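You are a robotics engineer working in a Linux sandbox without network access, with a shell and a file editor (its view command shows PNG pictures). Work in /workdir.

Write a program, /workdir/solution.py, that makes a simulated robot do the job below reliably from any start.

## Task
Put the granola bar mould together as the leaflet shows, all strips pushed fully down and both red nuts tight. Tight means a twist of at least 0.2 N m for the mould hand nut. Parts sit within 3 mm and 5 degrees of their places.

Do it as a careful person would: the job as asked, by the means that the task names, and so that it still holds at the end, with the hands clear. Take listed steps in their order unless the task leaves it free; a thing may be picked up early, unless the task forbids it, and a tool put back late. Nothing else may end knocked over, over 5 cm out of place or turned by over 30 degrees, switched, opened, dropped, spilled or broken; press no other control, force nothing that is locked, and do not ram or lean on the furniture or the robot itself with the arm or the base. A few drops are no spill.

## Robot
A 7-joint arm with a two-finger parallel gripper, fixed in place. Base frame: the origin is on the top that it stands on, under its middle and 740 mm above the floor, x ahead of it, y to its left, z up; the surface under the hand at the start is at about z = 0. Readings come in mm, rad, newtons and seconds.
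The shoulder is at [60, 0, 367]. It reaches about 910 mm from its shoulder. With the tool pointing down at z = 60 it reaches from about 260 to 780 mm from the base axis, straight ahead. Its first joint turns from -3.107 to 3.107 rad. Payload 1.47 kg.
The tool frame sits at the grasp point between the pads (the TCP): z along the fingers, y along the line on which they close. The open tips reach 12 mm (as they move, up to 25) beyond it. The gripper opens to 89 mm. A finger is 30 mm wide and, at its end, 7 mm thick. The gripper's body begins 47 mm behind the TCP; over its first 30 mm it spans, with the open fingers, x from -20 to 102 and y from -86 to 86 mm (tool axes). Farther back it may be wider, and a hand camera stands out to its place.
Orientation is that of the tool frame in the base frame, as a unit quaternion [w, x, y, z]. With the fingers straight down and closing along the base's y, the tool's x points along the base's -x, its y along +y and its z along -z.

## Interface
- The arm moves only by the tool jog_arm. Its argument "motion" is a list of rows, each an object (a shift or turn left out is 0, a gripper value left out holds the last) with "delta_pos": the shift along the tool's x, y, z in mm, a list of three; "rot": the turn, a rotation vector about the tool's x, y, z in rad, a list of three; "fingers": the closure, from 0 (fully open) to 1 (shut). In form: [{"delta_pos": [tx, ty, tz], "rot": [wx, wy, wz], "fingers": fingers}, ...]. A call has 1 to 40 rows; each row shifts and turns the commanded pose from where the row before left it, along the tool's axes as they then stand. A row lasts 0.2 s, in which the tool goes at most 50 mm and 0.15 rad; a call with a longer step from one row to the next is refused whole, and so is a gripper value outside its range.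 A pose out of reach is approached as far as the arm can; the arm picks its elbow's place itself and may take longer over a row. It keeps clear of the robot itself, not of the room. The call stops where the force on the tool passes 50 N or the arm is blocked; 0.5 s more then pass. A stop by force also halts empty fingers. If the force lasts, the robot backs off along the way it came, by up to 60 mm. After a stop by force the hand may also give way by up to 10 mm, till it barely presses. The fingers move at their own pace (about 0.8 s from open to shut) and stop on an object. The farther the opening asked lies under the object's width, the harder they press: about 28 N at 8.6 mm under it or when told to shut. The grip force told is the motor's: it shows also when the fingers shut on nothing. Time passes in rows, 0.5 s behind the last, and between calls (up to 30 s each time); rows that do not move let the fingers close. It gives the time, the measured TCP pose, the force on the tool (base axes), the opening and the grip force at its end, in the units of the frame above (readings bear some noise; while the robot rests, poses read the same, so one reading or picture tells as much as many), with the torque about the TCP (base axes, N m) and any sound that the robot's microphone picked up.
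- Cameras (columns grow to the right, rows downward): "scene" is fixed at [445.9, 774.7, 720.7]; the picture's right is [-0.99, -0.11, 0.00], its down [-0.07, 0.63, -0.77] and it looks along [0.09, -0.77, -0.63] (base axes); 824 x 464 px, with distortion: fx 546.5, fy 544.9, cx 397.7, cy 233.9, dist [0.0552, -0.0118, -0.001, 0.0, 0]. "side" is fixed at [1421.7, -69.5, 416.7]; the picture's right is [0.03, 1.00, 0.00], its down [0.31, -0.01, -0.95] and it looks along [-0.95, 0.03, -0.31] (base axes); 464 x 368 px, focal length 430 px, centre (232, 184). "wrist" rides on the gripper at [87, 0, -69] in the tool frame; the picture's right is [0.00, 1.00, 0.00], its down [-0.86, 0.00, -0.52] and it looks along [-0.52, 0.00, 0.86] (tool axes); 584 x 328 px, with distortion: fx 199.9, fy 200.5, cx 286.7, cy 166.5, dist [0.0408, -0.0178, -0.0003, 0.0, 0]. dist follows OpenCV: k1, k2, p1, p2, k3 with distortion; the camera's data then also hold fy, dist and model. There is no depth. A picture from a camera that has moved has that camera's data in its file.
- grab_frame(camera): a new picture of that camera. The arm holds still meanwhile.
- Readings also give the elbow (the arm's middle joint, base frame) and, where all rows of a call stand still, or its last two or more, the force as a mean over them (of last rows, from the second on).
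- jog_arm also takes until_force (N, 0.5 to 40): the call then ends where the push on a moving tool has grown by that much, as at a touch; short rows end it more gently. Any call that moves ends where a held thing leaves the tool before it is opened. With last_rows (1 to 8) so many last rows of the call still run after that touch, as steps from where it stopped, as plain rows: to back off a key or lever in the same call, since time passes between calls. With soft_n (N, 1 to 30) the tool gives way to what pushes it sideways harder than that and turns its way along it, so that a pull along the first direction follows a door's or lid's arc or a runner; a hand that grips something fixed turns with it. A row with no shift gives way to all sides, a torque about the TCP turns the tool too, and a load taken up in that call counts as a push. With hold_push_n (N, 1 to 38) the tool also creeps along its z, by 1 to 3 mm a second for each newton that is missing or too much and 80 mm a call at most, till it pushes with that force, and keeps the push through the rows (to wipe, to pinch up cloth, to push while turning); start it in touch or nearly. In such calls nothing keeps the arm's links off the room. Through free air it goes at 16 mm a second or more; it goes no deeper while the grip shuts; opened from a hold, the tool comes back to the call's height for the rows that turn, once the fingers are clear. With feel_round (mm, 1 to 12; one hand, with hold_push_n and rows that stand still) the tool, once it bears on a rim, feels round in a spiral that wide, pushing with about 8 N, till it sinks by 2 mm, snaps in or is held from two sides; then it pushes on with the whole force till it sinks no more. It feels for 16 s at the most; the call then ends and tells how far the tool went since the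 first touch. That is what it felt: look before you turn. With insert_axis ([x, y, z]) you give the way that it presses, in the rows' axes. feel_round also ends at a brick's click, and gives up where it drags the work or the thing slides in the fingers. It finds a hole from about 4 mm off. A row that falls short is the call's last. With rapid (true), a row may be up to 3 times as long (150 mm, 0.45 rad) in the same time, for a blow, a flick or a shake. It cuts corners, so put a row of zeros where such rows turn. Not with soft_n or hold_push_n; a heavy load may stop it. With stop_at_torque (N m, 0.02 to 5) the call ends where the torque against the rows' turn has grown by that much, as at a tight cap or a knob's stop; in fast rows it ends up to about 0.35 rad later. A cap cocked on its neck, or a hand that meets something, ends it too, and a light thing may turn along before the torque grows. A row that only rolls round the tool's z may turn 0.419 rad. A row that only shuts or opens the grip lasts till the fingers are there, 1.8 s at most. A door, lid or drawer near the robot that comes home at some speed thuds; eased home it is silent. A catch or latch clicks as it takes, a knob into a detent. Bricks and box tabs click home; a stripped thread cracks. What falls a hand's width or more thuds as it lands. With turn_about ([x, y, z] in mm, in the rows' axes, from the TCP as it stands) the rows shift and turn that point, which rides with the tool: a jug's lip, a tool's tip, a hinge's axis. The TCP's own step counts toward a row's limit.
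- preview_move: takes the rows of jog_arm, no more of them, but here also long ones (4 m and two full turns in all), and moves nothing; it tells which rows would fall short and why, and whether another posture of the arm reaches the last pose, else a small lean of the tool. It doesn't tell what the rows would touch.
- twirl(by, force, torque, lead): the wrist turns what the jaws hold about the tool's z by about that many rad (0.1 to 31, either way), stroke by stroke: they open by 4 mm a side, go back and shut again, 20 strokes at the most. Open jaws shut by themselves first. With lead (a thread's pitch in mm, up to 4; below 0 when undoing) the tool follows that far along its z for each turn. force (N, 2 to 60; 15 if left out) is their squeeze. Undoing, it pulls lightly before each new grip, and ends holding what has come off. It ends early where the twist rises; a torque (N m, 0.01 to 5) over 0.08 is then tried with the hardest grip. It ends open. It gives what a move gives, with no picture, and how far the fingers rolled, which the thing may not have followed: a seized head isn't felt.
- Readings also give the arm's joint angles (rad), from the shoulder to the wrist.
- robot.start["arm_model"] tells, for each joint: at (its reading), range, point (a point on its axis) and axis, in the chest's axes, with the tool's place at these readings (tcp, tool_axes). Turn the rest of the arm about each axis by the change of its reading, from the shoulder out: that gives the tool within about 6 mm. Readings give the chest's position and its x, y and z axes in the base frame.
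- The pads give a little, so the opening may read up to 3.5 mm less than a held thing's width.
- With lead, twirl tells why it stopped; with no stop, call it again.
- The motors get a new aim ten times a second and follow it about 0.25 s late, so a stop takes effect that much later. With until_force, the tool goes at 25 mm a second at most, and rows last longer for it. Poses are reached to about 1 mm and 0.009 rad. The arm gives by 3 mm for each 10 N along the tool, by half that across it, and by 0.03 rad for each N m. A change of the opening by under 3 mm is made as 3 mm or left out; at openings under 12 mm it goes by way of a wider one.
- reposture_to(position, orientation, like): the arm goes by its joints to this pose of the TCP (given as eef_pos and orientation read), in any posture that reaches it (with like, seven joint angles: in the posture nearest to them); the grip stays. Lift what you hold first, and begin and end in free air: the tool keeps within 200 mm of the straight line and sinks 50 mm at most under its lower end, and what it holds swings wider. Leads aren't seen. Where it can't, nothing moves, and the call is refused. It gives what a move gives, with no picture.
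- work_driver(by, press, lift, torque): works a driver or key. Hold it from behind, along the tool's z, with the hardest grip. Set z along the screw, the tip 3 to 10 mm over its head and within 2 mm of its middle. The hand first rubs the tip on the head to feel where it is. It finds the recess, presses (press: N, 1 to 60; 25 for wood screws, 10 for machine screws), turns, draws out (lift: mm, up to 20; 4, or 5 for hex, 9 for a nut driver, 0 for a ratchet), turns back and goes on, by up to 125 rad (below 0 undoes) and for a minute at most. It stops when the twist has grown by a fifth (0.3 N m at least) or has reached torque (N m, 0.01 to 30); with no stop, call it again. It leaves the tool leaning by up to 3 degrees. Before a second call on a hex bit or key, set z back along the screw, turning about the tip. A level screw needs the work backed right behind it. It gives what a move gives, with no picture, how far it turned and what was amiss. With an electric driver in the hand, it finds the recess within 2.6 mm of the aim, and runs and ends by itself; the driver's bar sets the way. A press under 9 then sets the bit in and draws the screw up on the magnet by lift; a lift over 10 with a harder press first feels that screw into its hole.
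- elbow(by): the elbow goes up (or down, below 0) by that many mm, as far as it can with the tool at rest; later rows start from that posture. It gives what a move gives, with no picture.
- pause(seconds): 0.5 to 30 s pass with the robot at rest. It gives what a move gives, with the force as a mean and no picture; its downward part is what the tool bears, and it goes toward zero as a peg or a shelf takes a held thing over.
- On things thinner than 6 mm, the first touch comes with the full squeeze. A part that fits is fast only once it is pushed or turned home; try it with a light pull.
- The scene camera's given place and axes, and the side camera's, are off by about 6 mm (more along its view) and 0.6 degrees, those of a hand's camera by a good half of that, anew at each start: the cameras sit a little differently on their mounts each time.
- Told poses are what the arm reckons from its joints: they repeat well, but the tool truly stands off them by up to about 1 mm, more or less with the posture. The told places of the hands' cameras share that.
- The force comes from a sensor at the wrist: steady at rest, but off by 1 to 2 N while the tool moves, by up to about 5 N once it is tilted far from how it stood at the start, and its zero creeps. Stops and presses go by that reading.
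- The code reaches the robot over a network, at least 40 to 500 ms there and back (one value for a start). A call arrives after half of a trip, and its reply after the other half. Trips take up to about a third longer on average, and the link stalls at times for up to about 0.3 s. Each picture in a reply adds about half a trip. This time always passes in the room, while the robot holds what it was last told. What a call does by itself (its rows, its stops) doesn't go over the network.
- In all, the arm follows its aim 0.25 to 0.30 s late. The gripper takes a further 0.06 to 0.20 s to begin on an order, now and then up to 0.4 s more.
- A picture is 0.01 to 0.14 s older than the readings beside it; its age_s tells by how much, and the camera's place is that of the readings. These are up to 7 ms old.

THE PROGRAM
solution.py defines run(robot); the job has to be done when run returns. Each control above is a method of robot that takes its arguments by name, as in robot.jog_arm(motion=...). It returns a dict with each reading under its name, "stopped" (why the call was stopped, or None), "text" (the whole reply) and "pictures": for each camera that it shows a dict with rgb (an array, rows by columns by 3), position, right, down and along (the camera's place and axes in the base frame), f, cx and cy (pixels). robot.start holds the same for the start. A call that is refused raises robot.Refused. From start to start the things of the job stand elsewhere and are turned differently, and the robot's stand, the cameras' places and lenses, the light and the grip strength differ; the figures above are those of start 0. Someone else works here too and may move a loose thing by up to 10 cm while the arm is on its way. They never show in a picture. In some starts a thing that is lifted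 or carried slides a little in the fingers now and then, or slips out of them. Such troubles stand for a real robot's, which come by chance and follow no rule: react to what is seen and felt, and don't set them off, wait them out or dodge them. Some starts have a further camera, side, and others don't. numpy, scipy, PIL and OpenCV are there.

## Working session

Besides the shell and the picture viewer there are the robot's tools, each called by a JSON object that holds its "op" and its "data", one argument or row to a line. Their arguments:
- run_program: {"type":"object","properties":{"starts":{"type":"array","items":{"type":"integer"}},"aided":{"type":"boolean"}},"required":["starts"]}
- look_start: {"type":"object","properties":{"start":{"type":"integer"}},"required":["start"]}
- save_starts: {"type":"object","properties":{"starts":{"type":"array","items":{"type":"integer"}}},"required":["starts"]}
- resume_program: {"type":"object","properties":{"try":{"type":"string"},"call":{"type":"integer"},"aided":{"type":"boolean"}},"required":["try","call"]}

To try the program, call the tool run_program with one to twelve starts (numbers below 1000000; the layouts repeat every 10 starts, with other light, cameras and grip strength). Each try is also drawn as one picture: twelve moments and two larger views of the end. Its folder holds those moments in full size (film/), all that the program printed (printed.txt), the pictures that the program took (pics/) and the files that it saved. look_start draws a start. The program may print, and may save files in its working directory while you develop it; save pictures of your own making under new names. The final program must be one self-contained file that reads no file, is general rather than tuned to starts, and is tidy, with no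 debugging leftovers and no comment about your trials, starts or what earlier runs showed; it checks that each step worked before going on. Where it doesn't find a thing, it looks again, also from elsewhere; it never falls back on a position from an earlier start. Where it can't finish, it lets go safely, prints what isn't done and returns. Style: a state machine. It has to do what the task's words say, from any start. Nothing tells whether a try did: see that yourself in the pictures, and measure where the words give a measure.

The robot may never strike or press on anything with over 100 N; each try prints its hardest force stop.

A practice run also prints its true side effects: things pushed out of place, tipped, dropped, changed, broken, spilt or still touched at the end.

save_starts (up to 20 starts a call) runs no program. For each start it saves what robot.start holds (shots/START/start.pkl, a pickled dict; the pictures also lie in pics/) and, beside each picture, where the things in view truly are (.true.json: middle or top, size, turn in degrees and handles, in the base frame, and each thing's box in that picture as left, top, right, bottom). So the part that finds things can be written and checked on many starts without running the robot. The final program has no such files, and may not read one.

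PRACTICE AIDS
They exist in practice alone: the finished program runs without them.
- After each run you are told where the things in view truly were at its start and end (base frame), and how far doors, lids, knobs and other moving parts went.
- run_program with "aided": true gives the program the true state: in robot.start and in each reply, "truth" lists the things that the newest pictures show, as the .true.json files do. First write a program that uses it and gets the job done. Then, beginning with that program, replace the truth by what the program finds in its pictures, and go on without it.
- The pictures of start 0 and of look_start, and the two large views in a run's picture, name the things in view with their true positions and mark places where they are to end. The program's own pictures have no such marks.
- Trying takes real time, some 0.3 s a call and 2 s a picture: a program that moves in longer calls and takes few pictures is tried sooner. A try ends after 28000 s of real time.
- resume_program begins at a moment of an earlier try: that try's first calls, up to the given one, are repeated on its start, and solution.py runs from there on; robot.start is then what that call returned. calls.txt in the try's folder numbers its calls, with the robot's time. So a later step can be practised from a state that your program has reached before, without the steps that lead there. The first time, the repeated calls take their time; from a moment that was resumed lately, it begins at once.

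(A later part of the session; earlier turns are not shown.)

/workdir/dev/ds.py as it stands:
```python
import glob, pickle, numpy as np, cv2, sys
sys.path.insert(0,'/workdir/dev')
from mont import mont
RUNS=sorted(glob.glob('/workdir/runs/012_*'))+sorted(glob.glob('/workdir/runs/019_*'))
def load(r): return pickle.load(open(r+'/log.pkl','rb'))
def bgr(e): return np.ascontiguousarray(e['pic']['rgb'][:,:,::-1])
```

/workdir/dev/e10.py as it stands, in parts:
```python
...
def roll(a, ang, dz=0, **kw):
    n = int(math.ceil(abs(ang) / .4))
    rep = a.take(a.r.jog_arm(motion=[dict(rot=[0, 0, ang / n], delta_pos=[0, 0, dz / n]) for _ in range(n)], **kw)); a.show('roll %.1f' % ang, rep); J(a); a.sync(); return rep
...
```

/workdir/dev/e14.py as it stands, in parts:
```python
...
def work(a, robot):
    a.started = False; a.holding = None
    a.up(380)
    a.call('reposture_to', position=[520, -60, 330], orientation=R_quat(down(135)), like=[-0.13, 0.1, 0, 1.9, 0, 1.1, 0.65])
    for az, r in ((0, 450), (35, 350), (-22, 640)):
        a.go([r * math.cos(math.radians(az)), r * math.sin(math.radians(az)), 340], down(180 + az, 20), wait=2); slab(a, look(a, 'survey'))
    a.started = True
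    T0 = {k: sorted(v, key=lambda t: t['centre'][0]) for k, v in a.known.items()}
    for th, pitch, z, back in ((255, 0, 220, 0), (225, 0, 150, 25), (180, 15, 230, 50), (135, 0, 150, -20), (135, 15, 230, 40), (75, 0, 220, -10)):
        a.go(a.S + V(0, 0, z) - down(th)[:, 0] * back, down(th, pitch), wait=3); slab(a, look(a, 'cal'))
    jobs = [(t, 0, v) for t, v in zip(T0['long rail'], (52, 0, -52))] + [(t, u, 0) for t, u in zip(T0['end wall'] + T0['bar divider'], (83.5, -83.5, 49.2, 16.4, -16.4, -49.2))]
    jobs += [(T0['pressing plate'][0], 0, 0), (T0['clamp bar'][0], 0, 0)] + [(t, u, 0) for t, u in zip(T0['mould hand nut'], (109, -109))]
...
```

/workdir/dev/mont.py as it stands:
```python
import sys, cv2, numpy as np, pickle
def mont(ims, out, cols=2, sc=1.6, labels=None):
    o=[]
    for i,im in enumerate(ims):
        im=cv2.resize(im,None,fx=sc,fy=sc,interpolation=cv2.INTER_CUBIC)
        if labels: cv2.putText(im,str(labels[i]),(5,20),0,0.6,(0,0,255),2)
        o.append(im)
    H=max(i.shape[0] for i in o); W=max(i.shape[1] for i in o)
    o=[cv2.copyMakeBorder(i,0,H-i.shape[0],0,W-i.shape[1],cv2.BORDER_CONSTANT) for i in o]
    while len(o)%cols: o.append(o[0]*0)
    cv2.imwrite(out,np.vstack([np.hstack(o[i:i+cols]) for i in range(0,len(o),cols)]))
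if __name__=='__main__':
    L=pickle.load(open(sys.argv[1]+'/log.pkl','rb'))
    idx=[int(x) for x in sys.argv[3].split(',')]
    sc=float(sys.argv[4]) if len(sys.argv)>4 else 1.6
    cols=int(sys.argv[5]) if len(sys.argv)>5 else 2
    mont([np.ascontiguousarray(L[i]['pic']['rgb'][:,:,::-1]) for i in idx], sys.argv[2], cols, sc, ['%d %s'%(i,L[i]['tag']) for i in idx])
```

View /workdir/v/a.png

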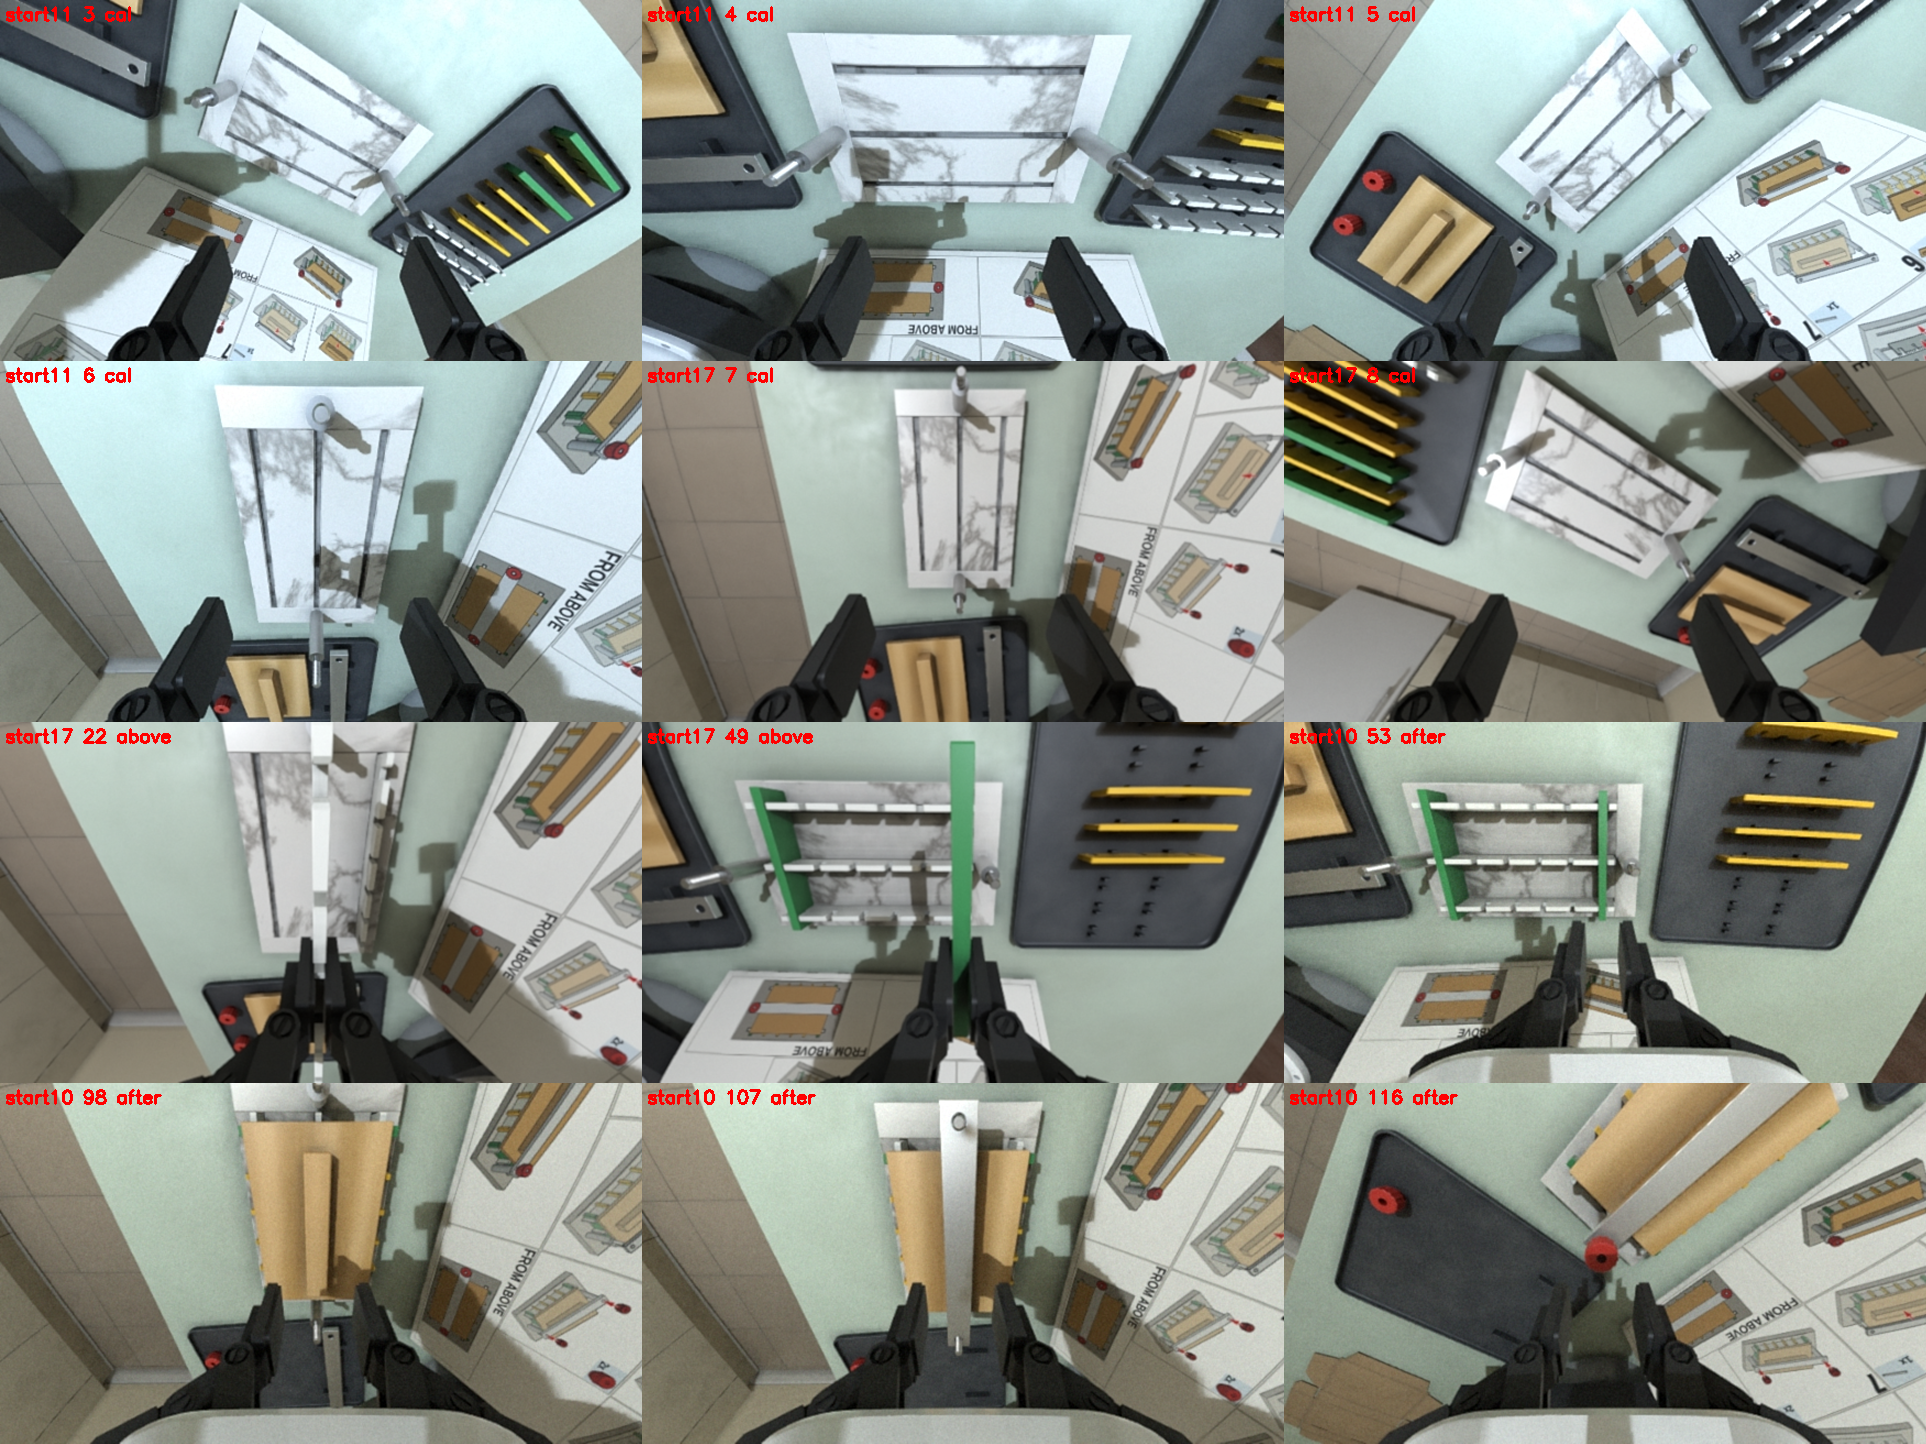

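```bash
mkdir -p /workdir/src && cd /workdir && cat > src/a_head.py <<'E'
"""Puts the granola bar mould together: rails, end walls, dividers, plate, clamp bar, nuts.

Lengths are in mm and headings in degrees. A pose is [x, y, z, heading] of a level face's middle.
The slab's own axes are u (along its grooves) and v (across them).
"""
import math
from dataclasses import dataclass

import cv2
import numpy as np
from scipy.spatial.transform import Rotation


# ---------------------------------------------------------------- geometry

def vec(*values):
    return np.array(values, float)


UP = vec(0, 0, 1)


def turn(rotvec):
    return Rotation.from_rotvec(rotvec).as_matrix()


def rotvec(matrix):
    return Rotation.from_matrix(matrix).as_rotvec()


def about_z(heading):
    return turn(UP * math.radians(heading))


def wrap(angle, period=360):
    return (angle + period / 2) % period - period / 2


def azimuth(point):
    return math.degrees(math.atan2(point[1], point[0]))


def apart(a, b):
    """Distance in the plane of the table."""
    return math.hypot(a[0] - b[0], a[1] - b[1])


def at_height(point, z):
    return vec(point[0], point[1], z)


def on(pose, u=0.0, v=0.0, w=0.0):
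    """The base-frame place of a point given in a pose's own axes."""
    return pose[:3] + about_z(pose[3]) @ vec(u, v, w)


def hand_axes(heading, pitch=0.0, roll=0.0):
    """Fingers down, the camera's side towards the heading; pitch leans the tips that way."""
    return (about_z(heading) @ np.diag([1.0, -1.0, -1.0]) @ turn([0, math.radians(pitch), 0])
            @ turn([math.radians(roll), 0, 0]))

E
cat > src/b_vision.py <<'E'

# ---------------------------------------------------------------- vision

@dataclass(frozen=True)
class Colour:
    """Channel weights under which a thing outshines what is round it, and its range of hues."""
    weights: tuple
    red: tuple      # log(R / G)
    blue: tuple     # log(B / G)

    def fits(self, rgb):
        red, blue = np.log((rgb[[0, 2]] + 3) / (rgb[1] + 3))
        return self.red[0] < red < self.red[1] and self.blue[0] < blue < self.blue[1]


WHITE = Colour((1.0, -0.3, 0.3), (-0.16, 0.12), (-0.2, 0.16))
MARBLE = Colour((2.2, -1.7, 0.5), (-0.14, 0.12), (-0.2, 0.16))
STEEL = Colour((0.4, 0.4, 0.2), (-0.14, 0.14), (-0.25, 0.14))
GREEN = Colour((-0.9, 1.3, -0.1), (-2.0, -0.25), (-1.5, -0.05))
YELLOW = Colour((0.7, 0.5, -0.8), (-0.06, 0.5), (-4.0, -0.22))
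WOOD = Colour((1.3, 0.0, -0.8), (0.02, 0.34), (-0.65, -0.14))
RED = Colour((1.4, -0.9, -0.3), (0.45, 3.0), (-0.6, 0.4))


def rectangle(length, width, u=0.0, v=0.0, sign=1):
    """Edges as (axis of the normal, place on it, from, to, outward sign); sign -1 is a hollow."""
    return ([(1, v + s * width / 2, u - length / 2, u + length / 2, s * sign) for s in (-1, 1)]
            + [(0, u + s * length / 2, v - width / 2, v + width / 2, s * sign) for s in (-1, 1)])


class Face:
    """The outline of a level face, as edges to search for and as points to fit."""

    def __init__(self, colour, length, width, marks=(), details=(), disc=False):
        self.colour, self.length, self.width, self.disc = colour, length, width, disc
        self.edges = rectangle(length, width) + list(marks)
        rows = []
        if disc:
            self.edges = [(axis, place, -5, 5, sign) for axis, place, _, _, sign in self.edges]
            for k in range(32):
                normal = about_z((k + 0.5) * 360 / 32)[:, 0]
                rows.append([*normal * width / 2, *normal, k // 8, 1])
        else:
            for side, (axis, place, low, high, sign) in enumerate(self.edges + list(details)):
                count = max(3, round((high - low) / 4))
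                for along in np.linspace(low + 1.5, high - 1.5, count):
                    point, normal = np.zeros(3), np.zeros(3)
                    point[axis], point[1 - axis], normal[axis] = place, along, sign
                    rows.append([*point, *normal, side, 1])
        rows = np.array(rows)
        self.points, self.normals, self.sides = rows[:, :3], rows[:, 3:6], rows[:, 6].astype(int)
        self.inside = self.points[self.sides < 4] - self.normals[self.sides < 4] * min(width / 2, 4)

    @staticmethod
    def placed(points, pose):
        return points @ about_z(pose[3]).T + pose[:3]


class View:
    """A hand-camera picture. mount corrects the told camera: a shift and a turn in its own axes."""

    def __init__(self, picture, mount):
        self.picture, self.mount = picture, mount
        self.rgb = np.asarray(picture['rgb'], np.float32)
        axes = np.array([picture['right'], picture['down'], picture['along']], float).T
        self.axes = Rotation.from_matrix(axes).as_matrix()
        self.place = np.array(picture['position'], float)

    def project(self, points, mount=None):
        mount = self.mount if mount is None else mount
        pic = self.picture
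        local = ((points - self.place) @ self.axes - mount[:3]) @ turn(mount[3:6])
        depth = np.maximum(local[..., 2], 1e-3)
        x, y = np.clip(local[..., 0] / depth, -2, 2), np.clip(local[..., 1] / depth, -2, 2)
        k1, k2, p1, p2 = pic.get('dist', (0, 0, 0, 0))[:4]
        r2 = np.minimum(x * x + y * y, 3.2)
        gain = 1 + k1 * r2 + k2 * r2 * r2
        column = x * gain + 2 * p1 * x * y + p2 * (r2 + 2 * x * x)
        row = y * gain + 2 * p2 * x * y + p1 * (r2 + 2 * y * y)
        return np.stack([pic['f'] * column + pic['cx'], pic.get('fy', pic['f']) * row + pic['cy']], -1)

    def shows(self, pixels, margin=2):
        size = vec(*self.rgb.shape[1::-1]) - 1
        return ((pixels > margin) & (pixels < size - margin)).all(-1)

    def sample(self, pixels):
        pixels = pixels.astype(np.float32)
        return cv2.remap(self.rgb, pixels[..., 0], pixels[..., 1], cv2.INTER_LINEAR,
                         borderMode=cv2.BORDER_REPLICATE)

    def colour_of(self, face, pose):
        pixels = self.project(face.placed(face.inside, pose))
        pixels = pixels[self.shows(pixels)]
        return np.median(self.sample(pixels[None])[0], 0) if len(pixels) else np.zeros(3)

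    def edge_points(self, face, pose, reach):
        """Seeks the edge within reach pixels of each outline point: place, normal, whether seen."""
        points = face.placed(face.points, pose)
        normals = face.normals @ about_z(pose[3]).T
        pixels = self.project(points)
        along = self.project(points + np.cross(normals, UP) * 0.5) - pixels
        along /= np.linalg.norm(along, axis=1, keepdims=True) + 1e-9
        across = along[:, ::-1] * vec(-1, 1)
        across *= np.sign(((self.project(points + normals * 0.5) - pixels) * across).sum(1))[:, None]
        steps = np.arange(-reach - 1.75, reach + 1.76, 0.25)
        line = pixels[:, None] + steps[None, :, None] * across[:, None]
        rgb = np.mean([self.sample(line + k * along[:, None]) for k in (-0.8, 0, 0.8)], 0)
        level = rgb @ vec(*face.colour.weights)
        fall, steps = level[:, :-6] - level[:, 6:], steps[3:-3]
        best = (fall * np.exp(-0.5 * (steps / reach) ** 2))[:, 4:-4].argmax(1) + 4
        index = np.arange(len(best))
        near = best[:, None] + np.arange(-4, 5)
        strength = fall[index, best]
        weight = np.maximum(fall[index[:, None], near] - 0.5 * strength[:, None], 0) + 1e-9
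        shift = (weight * steps[near]).sum(1) / weight.sum(1)
        seen = self.shows(pixels) & (strength > 3 + 0.035 * rgb[index, best + 3].max(1))
        return pixels + shift[:, None] * across, across, seen

    def search(self, face, z, centre, radius, count=8):
        """Rough poses of the face at height z, from a top view of the picture turned step by step."""
        cell = 2.0
        half = int((radius + math.hypot(face.length, face.width) / 2 + 10) / cell)
        span = np.arange(-half, half + 1) * cell
        x, y = np.meshgrid(span + centre[0], span + centre[1])
        pixels = self.project(np.stack([x, y, np.full_like(x, z)], -1))
        level = cv2.GaussianBlur(self.sample(pixels) @ np.float32(face.colour.weights), (0, 0), 0.6)
        level[~self.shows(pixels, 0)] = np.nan
        size, inner = level.shape, int(radius / cell)
        best, headings = np.zeros((2 * inner + 1,) * 2, np.float32), np.zeros((2 * inner + 1,) * 2)
        pieces = []
        for axis, place, low, high, sign in face.edges:
            cuts = np.linspace(low, high, math.ceil((high - low) / 70) + 1)
            pieces += [(axis, place, (a + b) / 2, b - a, sign) for a, b in zip(cuts, cuts[1:])]
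        for heading in (0,) if face.disc else np.arange(0, 180, 2.0):
            turned = cv2.warpAffine(level, cv2.getRotationMatrix2D((half, half), heading, 1), size)
            falls = [np.nan_to_num(np.roll(turned, 1, axis) - np.roll(turned, -1, axis)) for axis in (1, 0)]
            falls = [fall / (np.abs(fall) + 20) for fall in falls]
            means, scores = {}, []
            for axis, place, middle, length, sign in pieces:
                key = axis, max(1, round(length / cell) - 2) | 1
                if key not in means:
                    means[key] = cv2.blur(falls[axis], (key[1], 1) if axis else (1, key[1]))
                column, row = (middle, place) if axis else (place, middle)
                corner = (half + column / cell, half + row / cell)
                scores.append(sign * cv2.getRectSubPix(means[key], best.shape, corner))
            score = (np.mean(scores, 0) + np.min(scores, 0)) / 2
            score = cv2.warpAffine(score, cv2.getRotationMatrix2D((inner, inner), -heading, 1), best.shape)
            headings[score > best] = heading
            best = np.maximum(best, score)
        poses = []
        while len(poses) < count and best.max() > 0.1:
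            row, column = np.unravel_index(best.argmax(), best.shape)
            poses.append((vec(centre[0] + (column - inner) * cell, centre[1] + (row - inner) * cell,
                              z, headings[row, column]), float(best.max())))
            cv2.circle(best, (int(column), int(row)), 6, 0, -1)
        return poses


@dataclass
class Match:
    """A fitted face, with the share of each side's outline points that lie on an edge."""
    face: Face
    pose: np.ndarray
    support: np.ndarray
    mount: np.ndarray


def fit(views, face, pose, slack=1.5, reaches=(3, 2, 1.5), calibrate=False):
    """Fits the outline to the edges. slack is the doubt in the height; calibrate frees the mount."""
    start = np.concatenate([pose, [0.0], views[0].mount])
    doubt = vec(30, 30, slack, 0.01 if face.disc else 20, 0.5 if face.disc else 0.2, 5, 5, 5, 0.01, 0.01, 0.01)
    free = 11 if calibrate else 5
    state = start.copy()
    for reach in reaches:
        if calibrate:
            for view in views:
                view.mount = state[5:].copy()
        found = [view.edge_points(face, state[:4], reach) for view in views]
        seen = np.concatenate([item[2] for item in found])

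        def misses(values):
            points = face.placed(face.points, values[:4])
            return np.concatenate([((edge - view.project(points, values[5:])) * across).sum(1) - values[4]
                                   for view, (edge, across, _) in zip(views, found)])

        miss = misses(state)
        slopes = np.stack([(misses(state + nudge) - miss) * 100 for nudge in np.diag(doubt / 100)[:free]], 1)
        step = np.zeros(free)
        for scale in np.geomspace(reach, reach / 5, 8):
            weight = seen / (1 + ((miss + slopes @ step) / scale) ** 2) ** 2 / 0.5 ** 2
            step = -np.linalg.solve(slopes.T @ (slopes * weight[:, None]) + np.eye(free),
                                    slopes.T @ (weight * miss) + ((state - start) / doubt)[:free])
        state[:free] += step * doubt[:free]
    good = (seen & (np.abs(misses(state)) < 0.8)).reshape(len(views), -1).mean(0)
    return Match(face, state[:4], np.bincount(face.sides, good) / np.bincount(face.sides), state[5:])

E
cat > src/c_parts.py <<'E'

# ---------------------------------------------------------------- the mould and its parts

SLAB_TOP = 22
GROOVES = (52, 0, -52)
RAIL_SLOTS = [(u * s, width) for u, width in ((16.4, 6), (49.2, 6), (83.5, 9)) for s in (-1, 1)]
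SLAB = Face(MARBLE, 250, 150)
BARE_SLAB = Face(MARBLE, 250, 150, marks=[e for v in GROOVES for e in rectangle(196, 6, v=v, sign=-1)[:2]],
                 details=[e for v in GROOVES for e in rectangle(196, 6, v=v, sign=-1)[2:]])
FACES = {
 'long rail': (Face(WHITE, 194, 5, details=[e for u, width in RAIL_SLOTS for e in rectangle(width, 5, u=u, sign=-1)[2:]]), 40),
 'end wall': (Face(GREEN, 132, 8), 34),
 'bar divider': (Face(YELLOW, 132, 5), 34),
 'pressing plate': (Face(WOOD, 180, 120), 19),
 'clamp bar': (Face(STEEL, 242, 26), 24),
 'mould hand nut': (Face(RED, 26, 26, disc=True), 24)}
E
cat > dev/lib.py <<'E'
import sys,time; sys.path.insert(0,'/workdir/dev')
from ds import *
np.set_printoptions(precision=2, suppress=True, linewidth=200)
for f in ('a_head','b_vision','c_parts'): exec(compile(open('/workdir/src/%s.py'%f).read(),f,'exec'))
def tpose(t,z): return vec(t['centre'][0],t['centre'][1],z,t['yaw'])
def draw(view,ms,sc=2):
    im=cv2.resize(np.ascontiguousarray(view.rgb[:,:,::-1]).astype(np.uint8),None,fx=sc,fy=sc,interpolation=cv2.INTER_CUBIC)
    for face,pose in ms:
        for p in view.project(face.placed(face.points,pose)): cv2.circle(im,tuple(np.round((p+.5)*sc-.5).astype(int).tolist()),1,(255,0,255),-1)
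    return im
E
cat > dev/t1.py <<'E'
from lib import *
cal={}
for r in RUNS:
    L=load(r); m0=np.zeros(6)
    C=[View(e['pic'],m0) for e in L if e['tag']=='cal']
    v=View(L[0]['pic'],m0); t0=time.time()
    ps=v.search(BARE_SLAB,22,vec(450,0),400,4); t1=time.time()
    if not C: print(r[-11:],[(p,round(s,2)) for p,s in ps[:2]]); continue
    m=fit([v],BARE_SLAB,ps[0][0])
    p=fit(C[2:3],BARE_SLAB,m.pose,reaches=(5,3,2)).pose; p[2]=22
    c=fit(C,BARE_SLAB,p,slack=.1,reaches=(6,4,3,2,1.5,1.5),calibrate=True)
    print(r[-11:],'%.1fs'%(t1-t0),[round(s,2) for p,s in ps],m.pose,m.support[:6],'|',c.pose,c.mount[:3],c.mount[3:]*1000,c.support[:6])
    print('      ',np.array([fit([x],BARE_SLAB,c.pose,reaches=(2,1.5)).pose-c.pose for x in C])[:,:3].round(1).tolist())
    cal[r]=(c.pose,c.mount)
pickle.dump(cal,open('/workdir/dev/cal.pkl','wb'))
E
cd dev && python3 t1.py
```

```text
/012_start1 1.3s [0.2, 0.16, 0.14, 0.13] [462.55 -74.63  24.95 134.79] [0.6  0.6  0.   0.89 0.61 0.61] | [463.06 -73.77  21.91 134.93] [-0.08 -0.5   3.8 ] [ 0.41  1.13 -4.07] [0.86 0.92 0.61 0.77 0.95 0.96]
       [[-0.1, 0.1, 0.0], [0.0, 0.0, -0.4], [-0.0, -0.0, -0.0], [0.1, 0.0, 0.1], [-0.1, -0.2, -0.5]]
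012_start15 1.2s [0.19, 0.18, 0.15, 0.12] [464.35 -70.55  18.18 135.28] [0.61 0.61 0.   1.   0.65 0.65] | [463.11 -73.97  21.95 135.14] [ 0.34 -0.37 -5.01] [-2.63  3.48  1.95] [0.9  0.93 0.62 0.79 0.98 0.97]
       [[-0.0, 0.1, 0.2], [-0.1, 0.1, -0.4], [-0.1, 0.1, -0.0], [-0.0, -0.0, -0.1], [0.3, -0.4, -0.3]]
/012_start2 1.1s [0.23, 0.18, 0.15, 0.14] [463.25 -70.78  23.49 134.83] [0.61 0.61 0.   1.   0.65 0.65] | [464.1  -73.81  22.02 135.08] [ 1.85 -3.15  0.21] [-0.37  0.7  -2.59] [0.88 0.93 0.62 0.76 0.98 0.95]
       [[-0.0, 0.1, 0.2], [-0.5, 0.3, -0.4], [-0.0, -0.0, 0.1], [-0.0, -0.1, -0.3], [0.1, 0.0, -0.0]]
/012_start3 1.4s [0.2, 0.15, 0.14, 0.12] [463.35 -73.5   23.68 134.75] [0.56 0.6  0.   1.   0.61 0.63] | [463.23 -73.79  21.96 135.02] [-0.37 -0.73  1.75] [-3.98  3.71 -2.94] [0.85 0.9  0.62 0.77 0.97 0.96]
       [[-0.1, 0.1, -0.1], [0.1, 0.0, -0.2], [-0.0, -0.1, 0.2], [0.2, -0.1, 0.1], [-0.1, -0.0, 0.0]]
/012_start4 1.3s [0.21, 0.19, 0.17, 0.16] [462.21 -73.78  23.55 135.09] [0.61 0.6  0.   0.97 0.63 0.63] | [463.28 -74.04  21.93 135.06] [-0.98  0.14  1.69] [ 0.36 -0.95  1.38] [0.87 0.92 0.62 0.78 0.96 0.95]
       [[-0.1, 0.2, 0.2], [-0.1, 0.1, -0.4], [-0.3, 0.1, 0.0], [0.1, -0.1, -0.1], [0.0, -0.1, -0.3]]
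/012_start6 1.1s [0.22, 0.19, 0.16, 0.13] [464.41 -72.84  23.18 134.61] [0.61 0.61 0.   1.   0.63 0.63] | [462.96 -74.05  21.91 134.84] [ 1.4  -1.46  1.03] [-3.97  3.2  -3.03] [0.85 0.92 0.62 0.78 0.98 0.94]
       [[-0.1, 0.1, -0.2], [-0.1, 0.3, -0.1], [-0.0, -0.1, -0.1], [0.3, 0.0, 0.3], [-0.2, -0.2, -0.4]]
019_start10 1.2s [0.32, 0.26, 0.26, 0.22] [469.55 -74.78  16.84 135.09] [0.95 1.   0.95 0.95 1.   1.  ] | [464.15 -73.7   22.   135.41] [-2.22  3.62 -4.84] [-5.54  3.19 -3.81] [0.91 0.97 0.9  0.82 1.   0.98]
       [[0.0, -0.0, 0.2], [0.1, -0.1, -0.1], [0.1, -0.1, 0.1], [-0.1, 0.0, -0.0], [-0.0, 0.2, 0.0], [-0.0, -0.1, 0.2]]
019_start11 1.3s [0.46, 0.28, 0.23, 0.22] [457.24 -73.58  24.55 134.75] [0.9  1.   0.95 0.92 1.   1.  ] | [462.84 -74.    21.99 135.58] [-3.02 -4.72  2.17] [  2.17  10.65 -12.94] [0.92 0.95 0.91 0.82 1.   0.98]
       [[0.1, 0.0, -0.2], [-0.1, -0.2, -0.2], [-0.0, 0.0, 0.0], [0.1, -0.2, 0.1], [0.2, 0.3, 0.2], [-0.4, 0.1, 0.5]]
019_start12 1.2s [0.41, 0.29, 0.27, 0.17] [459.46 -72.82  19.74 135.12] [0.89 0.98 0.97 0.92 1.   1.  ] | [462.24 -74.08  22.03 135.84] [-2.68 -1.98 -2.62] [ 0.6  12.23 -9.24] [0.94 0.97 0.9  0.82 1.   1.  ]
       [[0.5, -0.4, 0.4], [0.0, 0.0, 0.1], [-0.1, 0.1, -0.1], [-0.1, 0.1, -0.0], [0.2, -0.1, 0.0], [-0.0, -0.0, -0.3]]
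019_start13 1.1s [0.35, 0.26, 0.22, 0.17] [469.53 -72.8   28.73 134.77] [0.95 1.   0.95 0.92 1.   1.  ] | [465.23 -73.88  22.09 134.82] [-1.46  0.38  8.04] [-5.07  5.98  1.04] [0.94 0.97 0.87 0.8  0.99 0.96]
       [[-0.0, -0.2, 0.1], [0.1, -0.1, -0.1], [0.3, 0.0, 0.1], [-0.1, 0.0, 0.1], [0.0, 0.2, 0.6], [-0.4, 0.1, 0.5]]
019_start14 1.2s [0.44, 0.27, 0.22, 0.22] [468.48 -72.26  25.61 135.59] [0.89 1.   0.97 0.92 1.   1.  ] | [463.13 -74.    22.   135.68] [-1.31  2.04  4.95] [-3.66  8.85  0.46] [0.92 0.98 0.89 0.81 1.   0.99]
       [[0.2, -0.0, 0.1], [-0.0, -0.1, -0.2], [-0.0, 0.2, 0.3], [-0.1, 0.0, -0.1], [-0.1, 0.2, 0.3], [0.0, -0.2, 0.1]]
019_start16 1.2s [0.48, 0.28, 0.19, 0.18] [460.51 -77.4   21.13 135.03] [0.97 1.   0.97 0.87 1.   1.  ] | [463.28 -74.33  22.03 135.28] [-2.12 -3.59 -2.13] [-2.65 -0.92 -4.36] [0.94 0.95 0.91 0.83 1.   0.99]
       [[0.1, -0.0, 0.3], [-0.0, -0.1, -0.2], [0.2, 0.0, 0.1], [-0.1, 0.1, 0.1], [-0.0, 0.1, 0.4], [-0.1, -0.1, 0.2]]
019_start17 1.4s [0.47, 0.27, 0.22, 0.18] [463.05 -75.53  27.18 134.96] [0.98 1.   0.95 0.89 1.   1.  ] | [463.39 -74.05  21.99 135.31] [-2.18 -4.09  4.91] [-6.08  2.54 -4.96] [0.94 0.96 0.91 0.81 1.   1.  ]
       [[0.2, 0.2, 0.3], [-0.1, -0.1, -0.1], [0.0, 0.1, -0.1], [0.3, -0.2, -0.2], [-0.2, 0.1, 0.0], [-0.1, -0.1, 0.2]]
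019_start19 1.2s [0.51, 0.27, 0.21, 0.18] [463.58 -72.91  18.01 135.24] [0.94 1.   0.92 0.92 1.   1.  ] | [463.34 -73.94  21.95 134.89] [ 0.84  0.5  -4.56] [ 0.01 -0.93  5.75] [0.92 0.97 0.9  0.82 1.   0.99]
       [[0.0, 0.1, 0.2], [0.0, 0.0, 0.0], [-0.3, -0.4, 0.0], [-0.2, 0.2, -0.1], [0.2, 0.0, -0.1], [0.2, -0.1, -0.3]]
/019_start7 1.2s [0.34, 0.27, 0.26, 0.18] [461.59 -73.33  16.2  134.91] [0.95 1.   0.97 0.92 0.98 1.  ] | [463.47 -74.22  21.96 135.29] [-1.41  1.09 -6.74] [ 5.06  5.45 -5.9 ] [0.95 0.96 0.91 0.84 1.   0.99]
       [[0.1, -0.0, 0.1], [-0.0, 0.1, 0.0], [-0.1, -0.1, 0.4], [-0.1, 0.1, -0.2], [0.1, 0.2, -0.1], [-0.0, -0.3, 0.4]]
/019_start8 1.4s [0.52, 0.29, 0.26, 0.22] [461.18 -75.05  24.28 134.54] [0.97 1.   0.89 0.92 1.   1.  ] | [464.36 -74.44  21.96 135.09] [ 0.3  -0.25  0.97] [ 6.34 -1.27 -9.39] [0.93 0.97 0.89 0.83 1.   0.99]
       [[0.2, 0.0, 0.3], [-0.0, -0.1, -0.4], [-0.1, -0.2, 0.5], [-0.2, 0.3, 0.2], [0.1, 0.1, 0.2], [0.1, -0.2, 0.2]]
```

```bash
cd /workdir/dev && cat > t2.py <<'E'
from lib import *
cal=pickle.load(open('cal.pkl','rb'))
for r in RUNS:
    L=load(r); pose,mount=cal[r]
    E=[e for e in L if e['tag'] in('cal',)]; S=[e for e in L if e['tag']=='survey']
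    if r in(RUNS[0],RUNS[6]): print([(e['p'].round().tolist(),round(azimuth(e['R'][:,0]))) for e in E+S])
    out=[]
    for sub in (E,E+S,[e for e in E if abs(e['R'][2,2])>.99]):
        c=fit([View(e['pic'],mount) for e in sub],BARE_SLAB,pose,slack=.1,reaches=(2,1.5,1.5),calibrate=True)
        out.append(c.pose[[0,1,3]])
    # held strips: yaw relative to the tool and side offset
    H=[]
    for e in L:
        if e['tag']!='held' or e['w']>9: continue
        t=min(e['truth'],key=lambda t:apart(t['centre'],e['p']+e['R'][:,0]*15))
        if t['name'] not in FACES or t['tilt']>2: continue
        f,z=FACES[t['name']]
        m=fit([View(e['pic'],mount)],f,tpose(t,z),reaches=(5,3,2))
        H.append([wrap(m.pose[3]-azimuth(e['R'][:,0]),180),(e['R'].T@(m.pose[:3]-e['p']))[1]])
    H=np.array(H)
    print(r[-11:],*out,'held yaw,y',np.median(H,0),H.std(0),len(H))
E
python3 t2.py
```

```text
[([463.0, -74.0, 200.0], -45), ([464.0, -74.0, 190.0], -45), ([464.0, -74.0, 191.0], -100), ([464.0, -73.0, 181.0], 45), ([463.0, -74.0, 190.0], 0), ([330.0, 130.0, 320.0], -45), ([480.0, -61.0, 320.0], -45), ([660.0, -198.0, 300.0], -45), ([660.0, -198.0, 300.0], -45)]
/012_start1 [463.06 -73.77 134.93] [463.12 -73.75 135.06] [463.08 -73.72 134.97] held yaw,y [-0.22  0.23] [0.07 0.23] 9
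012_start15 [463.12 -73.98 135.14] [462.99 -73.79 134.98] [463.07 -73.87 135.18] held yaw,y [0.06 0.17] [0.1  0.12] 8
/012_start2 [464.1  -73.81 135.08] [464.14 -73.91 135.12] [464.07 -73.79 135.1 ] held yaw,y [-0.01 -0.56] [0.09 0.19] 9
/012_start3 [463.23 -73.79 135.02] [463.24 -73.81 135.03] [463.32 -73.83 135.04] held yaw,y [-0.06 -0.03] [0.12 0.17] 9
/012_start4 [463.28 -74.04 135.06] [463.22 -73.94 135.02] [463.25 -73.91 135.07] held yaw,y [0.06 0.11] [0.07 0.23] 8
/012_start6 [462.96 -74.05 134.84] [463.28 -74.34 134.96] [463.04 -74.01 134.87] held yaw,y [-0.23  0.29] [0.08 0.15] 8
[([463.0, -74.0, 221.0], 75), ([445.0, -92.0, 151.0], 45), ([414.0, -73.0, 230.0], 0), ([478.0, -87.0, 150.0], -45), ([435.0, -45.0, 230.0], -45), ([460.0, -83.0, 220.0], -105), ([449.0, 1.0, 339.0], 0), ([286.0, 201.0, 340.0], 35), ([594.0, -239.0, 340.0], -22)]
019_start10 [464.15 -73.7  135.44] [464.23 -73.69 135.13] [464.09 -73.69 135.6 ] held yaw,y [0.41 0.14] [0.06 0.24] 7
019_start11 [462.82 -74.   135.65] [462.91 -74.   135.01] [462.77 -74.   135.5 ] held yaw,y [ 0.83 -0.83] [23.85 15.14] 14
019_start12 [462.22 -74.07 135.92] [462.44 -74.16 135.09] [462.26 -74.1  135.73] held yaw,y [0.7  0.75] [0.08 0.27] 9
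019_start13 [465.21 -73.87 134.85] [465.21 -73.85 134.97] [465.05 -73.86 135.02] held yaw,y [-0.14 -0.19] [0.05 0.04] 3
019_start14 [463.12 -74.   135.7 ] [463.22 -74.02 134.98] [463.15 -74.05 135.63] held yaw,y [ 0.58 -0.51] [0.05 0.26] 6
019_start16 [463.28 -74.33 135.31] [463.32 -74.33 134.99] [463.22 -74.33 135.46] held yaw,y [0.3  0.34] [0.06 0.17] 7
019_start17 [463.38 -74.05 135.34] [463.47 -74.02 135.04] [463.49 -74.15 135.14] held yaw,y [0.43 0.26] [29.61 18.68] 8
019_start19 [463.35 -73.95 134.86] [463.3  -73.92 135.18] [463.34 -73.9  134.91] held yaw,y [-0.24  0.75] [0.1  0.23] 8
/019_start7 [463.47 -74.22 135.32] [463.54 -74.22 134.99] [463.47 -74.23 135.14] held yaw,y [ 0.33 -0.51] [0.05 0.19] 9
/019_start8 [464.35 -74.44 135.12] [464.38 -74.47 135.01] [464.25 -74.31 135.33] held yaw,y [-0.09  0.6 ] [0.05 0.19] 7
```

```bash
cd /workdir/dev && cat > t3.py <<'E'
from lib import *
cal=pickle.load(open('cal.pkl','rb'))
for r in RUNS:
    L=load(r); pose,mount=cal[r]
    c=fit([View(e['pic'],mount) for e in L if e['tag'] in('cal','survey') and e['cam']=='wrist'],BARE_SLAB,pose,slack=.1,reaches=(2,1.5,1.5),calibrate=True)
    cal[r]=(c.pose,c.mount)
pickle.dump(cal,open('cal.pkl','wb'))
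from collections import defaultdict
D=defaultdict(list)
for r in RUNS[6:]:
    L=load(r); pose,mount=cal[r]
    for k,names in ((1,list(FACES)[3:]),(2,list(FACES)[:3])):
        v=View(L[k]['pic'],mount)
        for n in names:
            f,z=FACES[n]; T=[t for t in L[k]['truth'] if t['name']==n]; hit=0
            for p,s in v.search(f,z,L[k]['p'],300,8):
                m=fit([v],f,p,reaches=(2,1.5)); col=f.colour.fits(v.colour_of(f,m.pose))
                d=min(apart(t['centre'],m.pose) for t in T)
                ok=d<5; hit+=ok
                D[n,ok].append([s,m.support[:2].min(),m.support[2:4].min(),col,d if ok else 0,m.pose[2]-z])
            if hit!=len(T): print(r[-8:],n,'hits',hit,'of',len(T))
for k in sorted(D):
    a=np.array(D[k],float)
    if k[1]: print(k,len(a),'min',a.min(0),'max',a.max(0))
    else:
        b=a[a[:,3]>0]; print(k,len(a),len(b),b[np.argsort(-b[:,0])[:4],:3].round(2).tolist())
E
time python3 t3.py
```

```text
('bar divider', False) 40 0 []
('bar divider', True) 40 min [ 0.56  1.    0.    0.    0.12 -0.36] max [0.76 1.   1.   1.   2.37 0.06]
('clamp bar', False) 70 66 [[0.45, 0.95, 0.5], [0.42, 0.93, 0.17], [0.42, 0.93, 0.17], [0.41, 0.95, 0.33]]
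('clamp bar', True) 10 min [ 0.31  0.9   0.    1.    0.2  -1.01] max [0.6  1.   1.   1.   1.96 0.22]
('end wall', False) 60 0 []
('end wall', True) 20 min [ 0.56  1.    0.    1.    0.29 -0.35] max [0.7  1.   1.   1.   2.15 0.04]
('long rail', False) 50 49 [[0.57, 0.85, 0.0], [0.54, 0.77, 0.0], [0.53, 0.94, 0.33], [0.52, 0.92, 0.0]]
('long rail', True) 30 min [ 0.43  0.73  0.    1.    0.32 -0.65] max [0.73 1.   1.   1.   2.41 0.84]
('mould hand nut', False) 60 0 []
('mould hand nut', True) 20 min [0.71 1.   1.   1.   0.14 0.02] max [0.8  1.   1.   1.   2.73 0.04]
('pressing plate', False) 70 49 [[0.24, 0.93, 0.0], [0.24, 0.93, 0.17], [0.24, 0.91, 0.2], [0.23, 0.93, 0.0]]
('pressing plate', True) 10 min [ 0.69  1.    1.    1.    0.12 -0.21] max [0.76 1.   1.   1.   2.06 0.38]
real	0m13.001s
user	0m13.502s
sys	0m1.500s
```

```bash
cd /workdir && python3 - <<'E'
s=open('src/b_vision.py').read()
old=s[s.index("        poses = []\n        while len(poses)"):s.index("        return poses\n")]
new='''        poses = []
        while len(poses) < count and best.max() > 0.15:
            row, column = np.unravel_index(best.argmax(), best.shape)
            poses.append((vec(centre[0] + (column - inner) * cell, centre[1] + (row - inner) * cell,
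                              z, headings[row, column]), float(best.max())))
            box = (float(column), float(row)), (1.6 * face.length / cell, (face.width + 20) / cell), poses[-1][0][3]
            cv2.fillConvexPoly(best, np.int32(np.round(cv2.boxPoints(box))), 0)
'''
open('src/b_vision.py','w').write(s.replace(old,new))
E
cd dev && cat > t3.py <<'E'
from lib import *
cal=pickle.load(open('cal.pkl','rb'))
from collections import defaultdict
D=defaultdict(list); ims=[]
for r in RUNS[6:]:
    L=load(r); pose,mount=cal[r]
    for k in (0,1,2):
        v=View(L[k]['pic'],mount)
        for n in FACES:
            f,z=FACES[n]; T=[t for j in range(3) for t in L[j]['truth'] if t['name']==n]; hit=0
            for p,s in v.search(f,z,L[k]['p'],400,8):
                m=fit([v],f,p,reaches=(2,1.5)); c=v.colour_of(f,m.pose); col=f.colour.fits(c)
                d=min(apart(t['centre'],m.pose) for t in T)
                ok=d<6; hit+=ok
                if ok and not col: print(r[-8:],k,n,c)
                if col: D[n,ok,k].append([s,m.support[:2].min(),m.support[2:4].min(),d,*m.pose[:2]])
for k in sorted(D):
    a=np.array(D[k],float)
    if k[1]: print(k,len(a),'min',a.min(0)[:3],'max',a.max(0)[:4])
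    else: print(k,len(a),a[np.argsort(-a[:,0])[:3]].round(2).tolist())
E
time python3 t3.py
```

```text
_start11 2 bar divider [255.   255.   208.92]
('bar divider', False, 0) 13 [[0.38, 0.85, 0.0, 13.05, 670.0, -249.55], [0.38, 0.88, 0.0, 6.45, 681.43, -245.45], [0.35, 0.88, 0.0, 12.41, 677.8, -250.68]]
('bar divider', False, 1) 13 [[0.18, 0.12, 1.0, 648.59, 287.79, 237.41], [0.17, 0.18, 1.0, 638.67, 279.04, 232.22], [0.17, 0.15, 0.67, 624.77, 289.11, 229.89]]
('bar divider', True, 0) 23 min [0.2  0.48 0.  ] max [0.74 1.   1.   2.65]
('bar divider', True, 2) 39 min [0.56 1.   0.  ] max [0.76 1.   1.   2.37]
('clamp bar', False, 0) 67 [[0.42, 0.88, 0.17, 16.35, 203.84, 128.92], [0.33, 0.92, 0.17, 16.28, 204.05, 91.87], [0.31, 0.92, 0.17, 13.91, 196.73, 105.19]]
('clamp bar', False, 1) 47 [[0.45, 0.48, 0.5, 210.11, 163.28, -106.93], [0.36, 0.82, 0.0, 52.03, 236.97, 71.7], [0.31, 0.47, 0.0, 258.88, 156.02, -136.2]]
('clamp bar', False, 2) 76 [[0.26, 0.77, 0.33, 577.8, 611.83, -297.2], [0.24, 0.75, 0.0, 578.43, 611.67, -298.27], [0.23, 0.6, 0.33, 545.34, 606.5, -299.69]]
('clamp bar', True, 0) 3 min [0.26 0.8  0.  ] max [0.42 0.98 0.83 1.28]
('clamp bar', True, 1) 8 min [0.47 1.   1.  ] max [0.6  1.   1.   1.96]
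('end wall', True, 0) 3 min [0.17 0.39 0.  ] max [0.17 0.42 0.   1.9 ]
('end wall', True, 2) 20 min [0.56 1.   0.  ] max [0.7  1.   1.   2.15]
('long rail', False, 0) 30 [[0.28, 0.62, 0.0, 341.89, 323.4, -132.34], [0.25, 0.38, 0.0, 364.51, 314.23, -136.18], [0.24, 0.67, 0.0, 383.66, 320.73, -138.3]]
('long rail', False, 1) 56 [[0.23, 0.25, 0.33, 324.85, 450.52, -61.17], [0.22, 0.75, 0.0, 294.24, 357.97, -169.23], [0.22, 0.48, 0.0, 512.27, 148.33, -89.2]]
('long rail', False, 2) 10 [[0.54, 0.77, 0.0, 18.05, 595.51, -329.01], [0.5, 0.79, 1.0, 18.14, 602.18, -305.24], [0.5, 0.9, 0.0, 16.77, 649.79, -300.7]]
('long rail', True, 0) 30 min [0.24 0.71 0.  ] max [0.58 0.9  1.   2.07]
('long rail', True, 2) 26 min [0.43 0.73 0.  ] max [0.73 1.   1.   2.01]
('mould hand nut', True, 0) 20 min [0.68 1.   1.  ] max [0.79 1.   1.   3.04]
('mould hand nut', True, 1) 20 min [0.71 1.   1.  ] max [0.8  1.   1.   2.73]
('pressing plate', True, 0) 10 min [0.23 0.42 0.13] max [0.32 0.91 0.4  2.92]
('pressing plate', True, 1) 10 min [0.69 1.   1.  ] max [0.76 1.   1.   2.06]
real	1m26.733s
user	1m26.040s
sys	0m8.989s
```

```bash
cd /workdir && python3 - <<'E'
s=open('src/b_vision.py').read()
s=s.replace('''            cuts = np.linspace(low, high, math.ceil((high - low) / 70) + 1)
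''','''            cuts = [low, high]
            if high - low > 60:
                cuts[1:1] = np.linspace(low + 10, high - 10, math.ceil((high - low) / 70) + 1)
''')
s=s.replace("score = (np.mean(scores, 0) + np.min(scores, 0)) / 2","score = np.mean(scores, 0)").replace("best.max() > 0.15","best.max() > 0.25")
open('src/b_vision.py','w').write(s)
s=open('src/c_parts.py').read()
s=s.replace("Face(WHITE, 194, 5, details=","Face(WHITE, 194, 5, marks=").replace("Face(STEEL, 242, 26)","Face(STEEL, 242, 26, marks=[e for u in (-109,109) for e in rectangle(9, 9, u=u, sign=-1)])")
open('src/c_parts.py','w').write(s)
E
cd dev; time python3 t3.py
```

```text
_start11 2 bar divider [255.   255.   208.92]
('bar divider', False, 0) 19 [[0.64, 0.88, 0.0, 6.45, 681.43, -245.45], [0.6, 0.91, 0.0, 10.41, 671.86, -251.42], [0.58, 0.91, 0.0, 12.32, 677.85, -250.75]]
('bar divider', False, 1) 19 [[0.29, 0.0, 0.0, 613.64, 327.39, 255.62], [0.29, 0.0, 0.0, 585.22, 326.37, 212.19], [0.28, 0.0, 0.0, 567.21, 340.53, 215.55]]
('bar divider', True, 0) 27 min [0.3 0.3 0. ] max [0.77 1.   1.   2.98]
('bar divider', True, 2) 39 min [0.63 1.   0.  ] max [0.78 1.   1.   2.37]
('clamp bar', False, 0) 55 [[0.33, 0.05, 0.33, 304.73, 324.58, -162.29], [0.33, 0.12, 0.0, 324.38, 333.1, -184.5], [0.32, 0.72, 0.0, 616.04, 610.48, -345.78]]
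('clamp bar', False, 1) 50 [[0.36, 0.12, 0.33, 133.87, 348.51, 137.06], [0.36, 0.45, 0.0, 241.46, 143.96, -134.62], [0.35, 0.45, 0.0, 180.24, 205.22, -62.24]]
('clamp bar', False, 2) 74 [[0.36, 0.58, 0.0, 516.67, 568.56, -254.02], [0.33, 0.3, 0.33, 388.63, 304.7, -260.37], [0.33, 0.23, 0.0, 349.27, 304.22, -252.95]]
('clamp bar', True, 0) 10 min [0.4 0.8 0. ] max [0.57 0.98 0.83 2.44]
('clamp bar', True, 1) 10 min [0.51 0.9  0.  ] max [0.68 1.   1.   2.23]
('end wall', True, 0) 7 min [0.28 0.24 0.  ] max [0.35 0.42 0.   1.9 ]
('end wall', True, 2) 20 min [0.61 1.   0.  ] max [0.73 1.   1.   2.17]
('long rail', False, 0) 44 [[0.34, 0.21, 0.0, 80.22, 666.53, -217.95], [0.33, 0.12, 0.0, 79.26, 666.75, -218.7], [0.33, 0.19, 0.0, 73.79, 678.84, -228.97]]
('long rail', False, 1) 22 [[0.31, 0.12, 0.0, 353.14, 410.79, -30.16], [0.3, 0.15, 0.0, 353.41, 408.51, -28.71], [0.29, 0.1, 0.0, 355.44, 409.92, -32.08]]
('long rail', False, 2) 47 [[0.34, 0.17, 0.0, 74.43, 714.72, -263.02], [0.33, 0.08, 1.0, 116.82, 497.98, -304.65], [0.33, 0.17, 1.0, 40.66, 686.28, -275.77]]
('long rail', True, 0) 30 min [0.51 0.73 0.  ] max [0.74 0.9  1.   2.  ]
('long rail', True, 2) 30 min [0.61 0.73 0.  ] max [0.73 1.   1.   2.41]
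('mould hand nut', True, 0) 20 min [0.7 1.  1. ] max [0.79 1.   1.   3.04]
('mould hand nut', True, 1) 20 min [0.72 1.   1.  ] max [0.8  1.   1.   2.73]
('pressing plate', False, 0) 2 [[0.29, 0.16, 0.23, 75.44, 256.0, 94.99], [0.27, 0.07, 0.0, 596.62, 725.92, -215.23]]
('pressing plate', False, 1) 2 [[0.26, 0.2, 0.2, 82.39, 262.81, 122.46], [0.26, 0.13, 0.23, 77.86, 255.83, 92.05]]
('pressing plate', False, 2) 2 [[0.26, 0.2, 0.2, 590.12, 667.18, -298.95], [0.25, 0.02, 0.0, 567.45, 750.59, -187.63]]
('pressing plate', True, 0) 10 min [0.48 0.42 0.13] max [0.59 0.91 0.4  2.83]
('pressing plate', True, 1) 10 min [0.7 1.  1. ] max [0.77 1.   1.   2.06]
real	1m53.761s
user	1m52.328s
sys	0m10.732s
```

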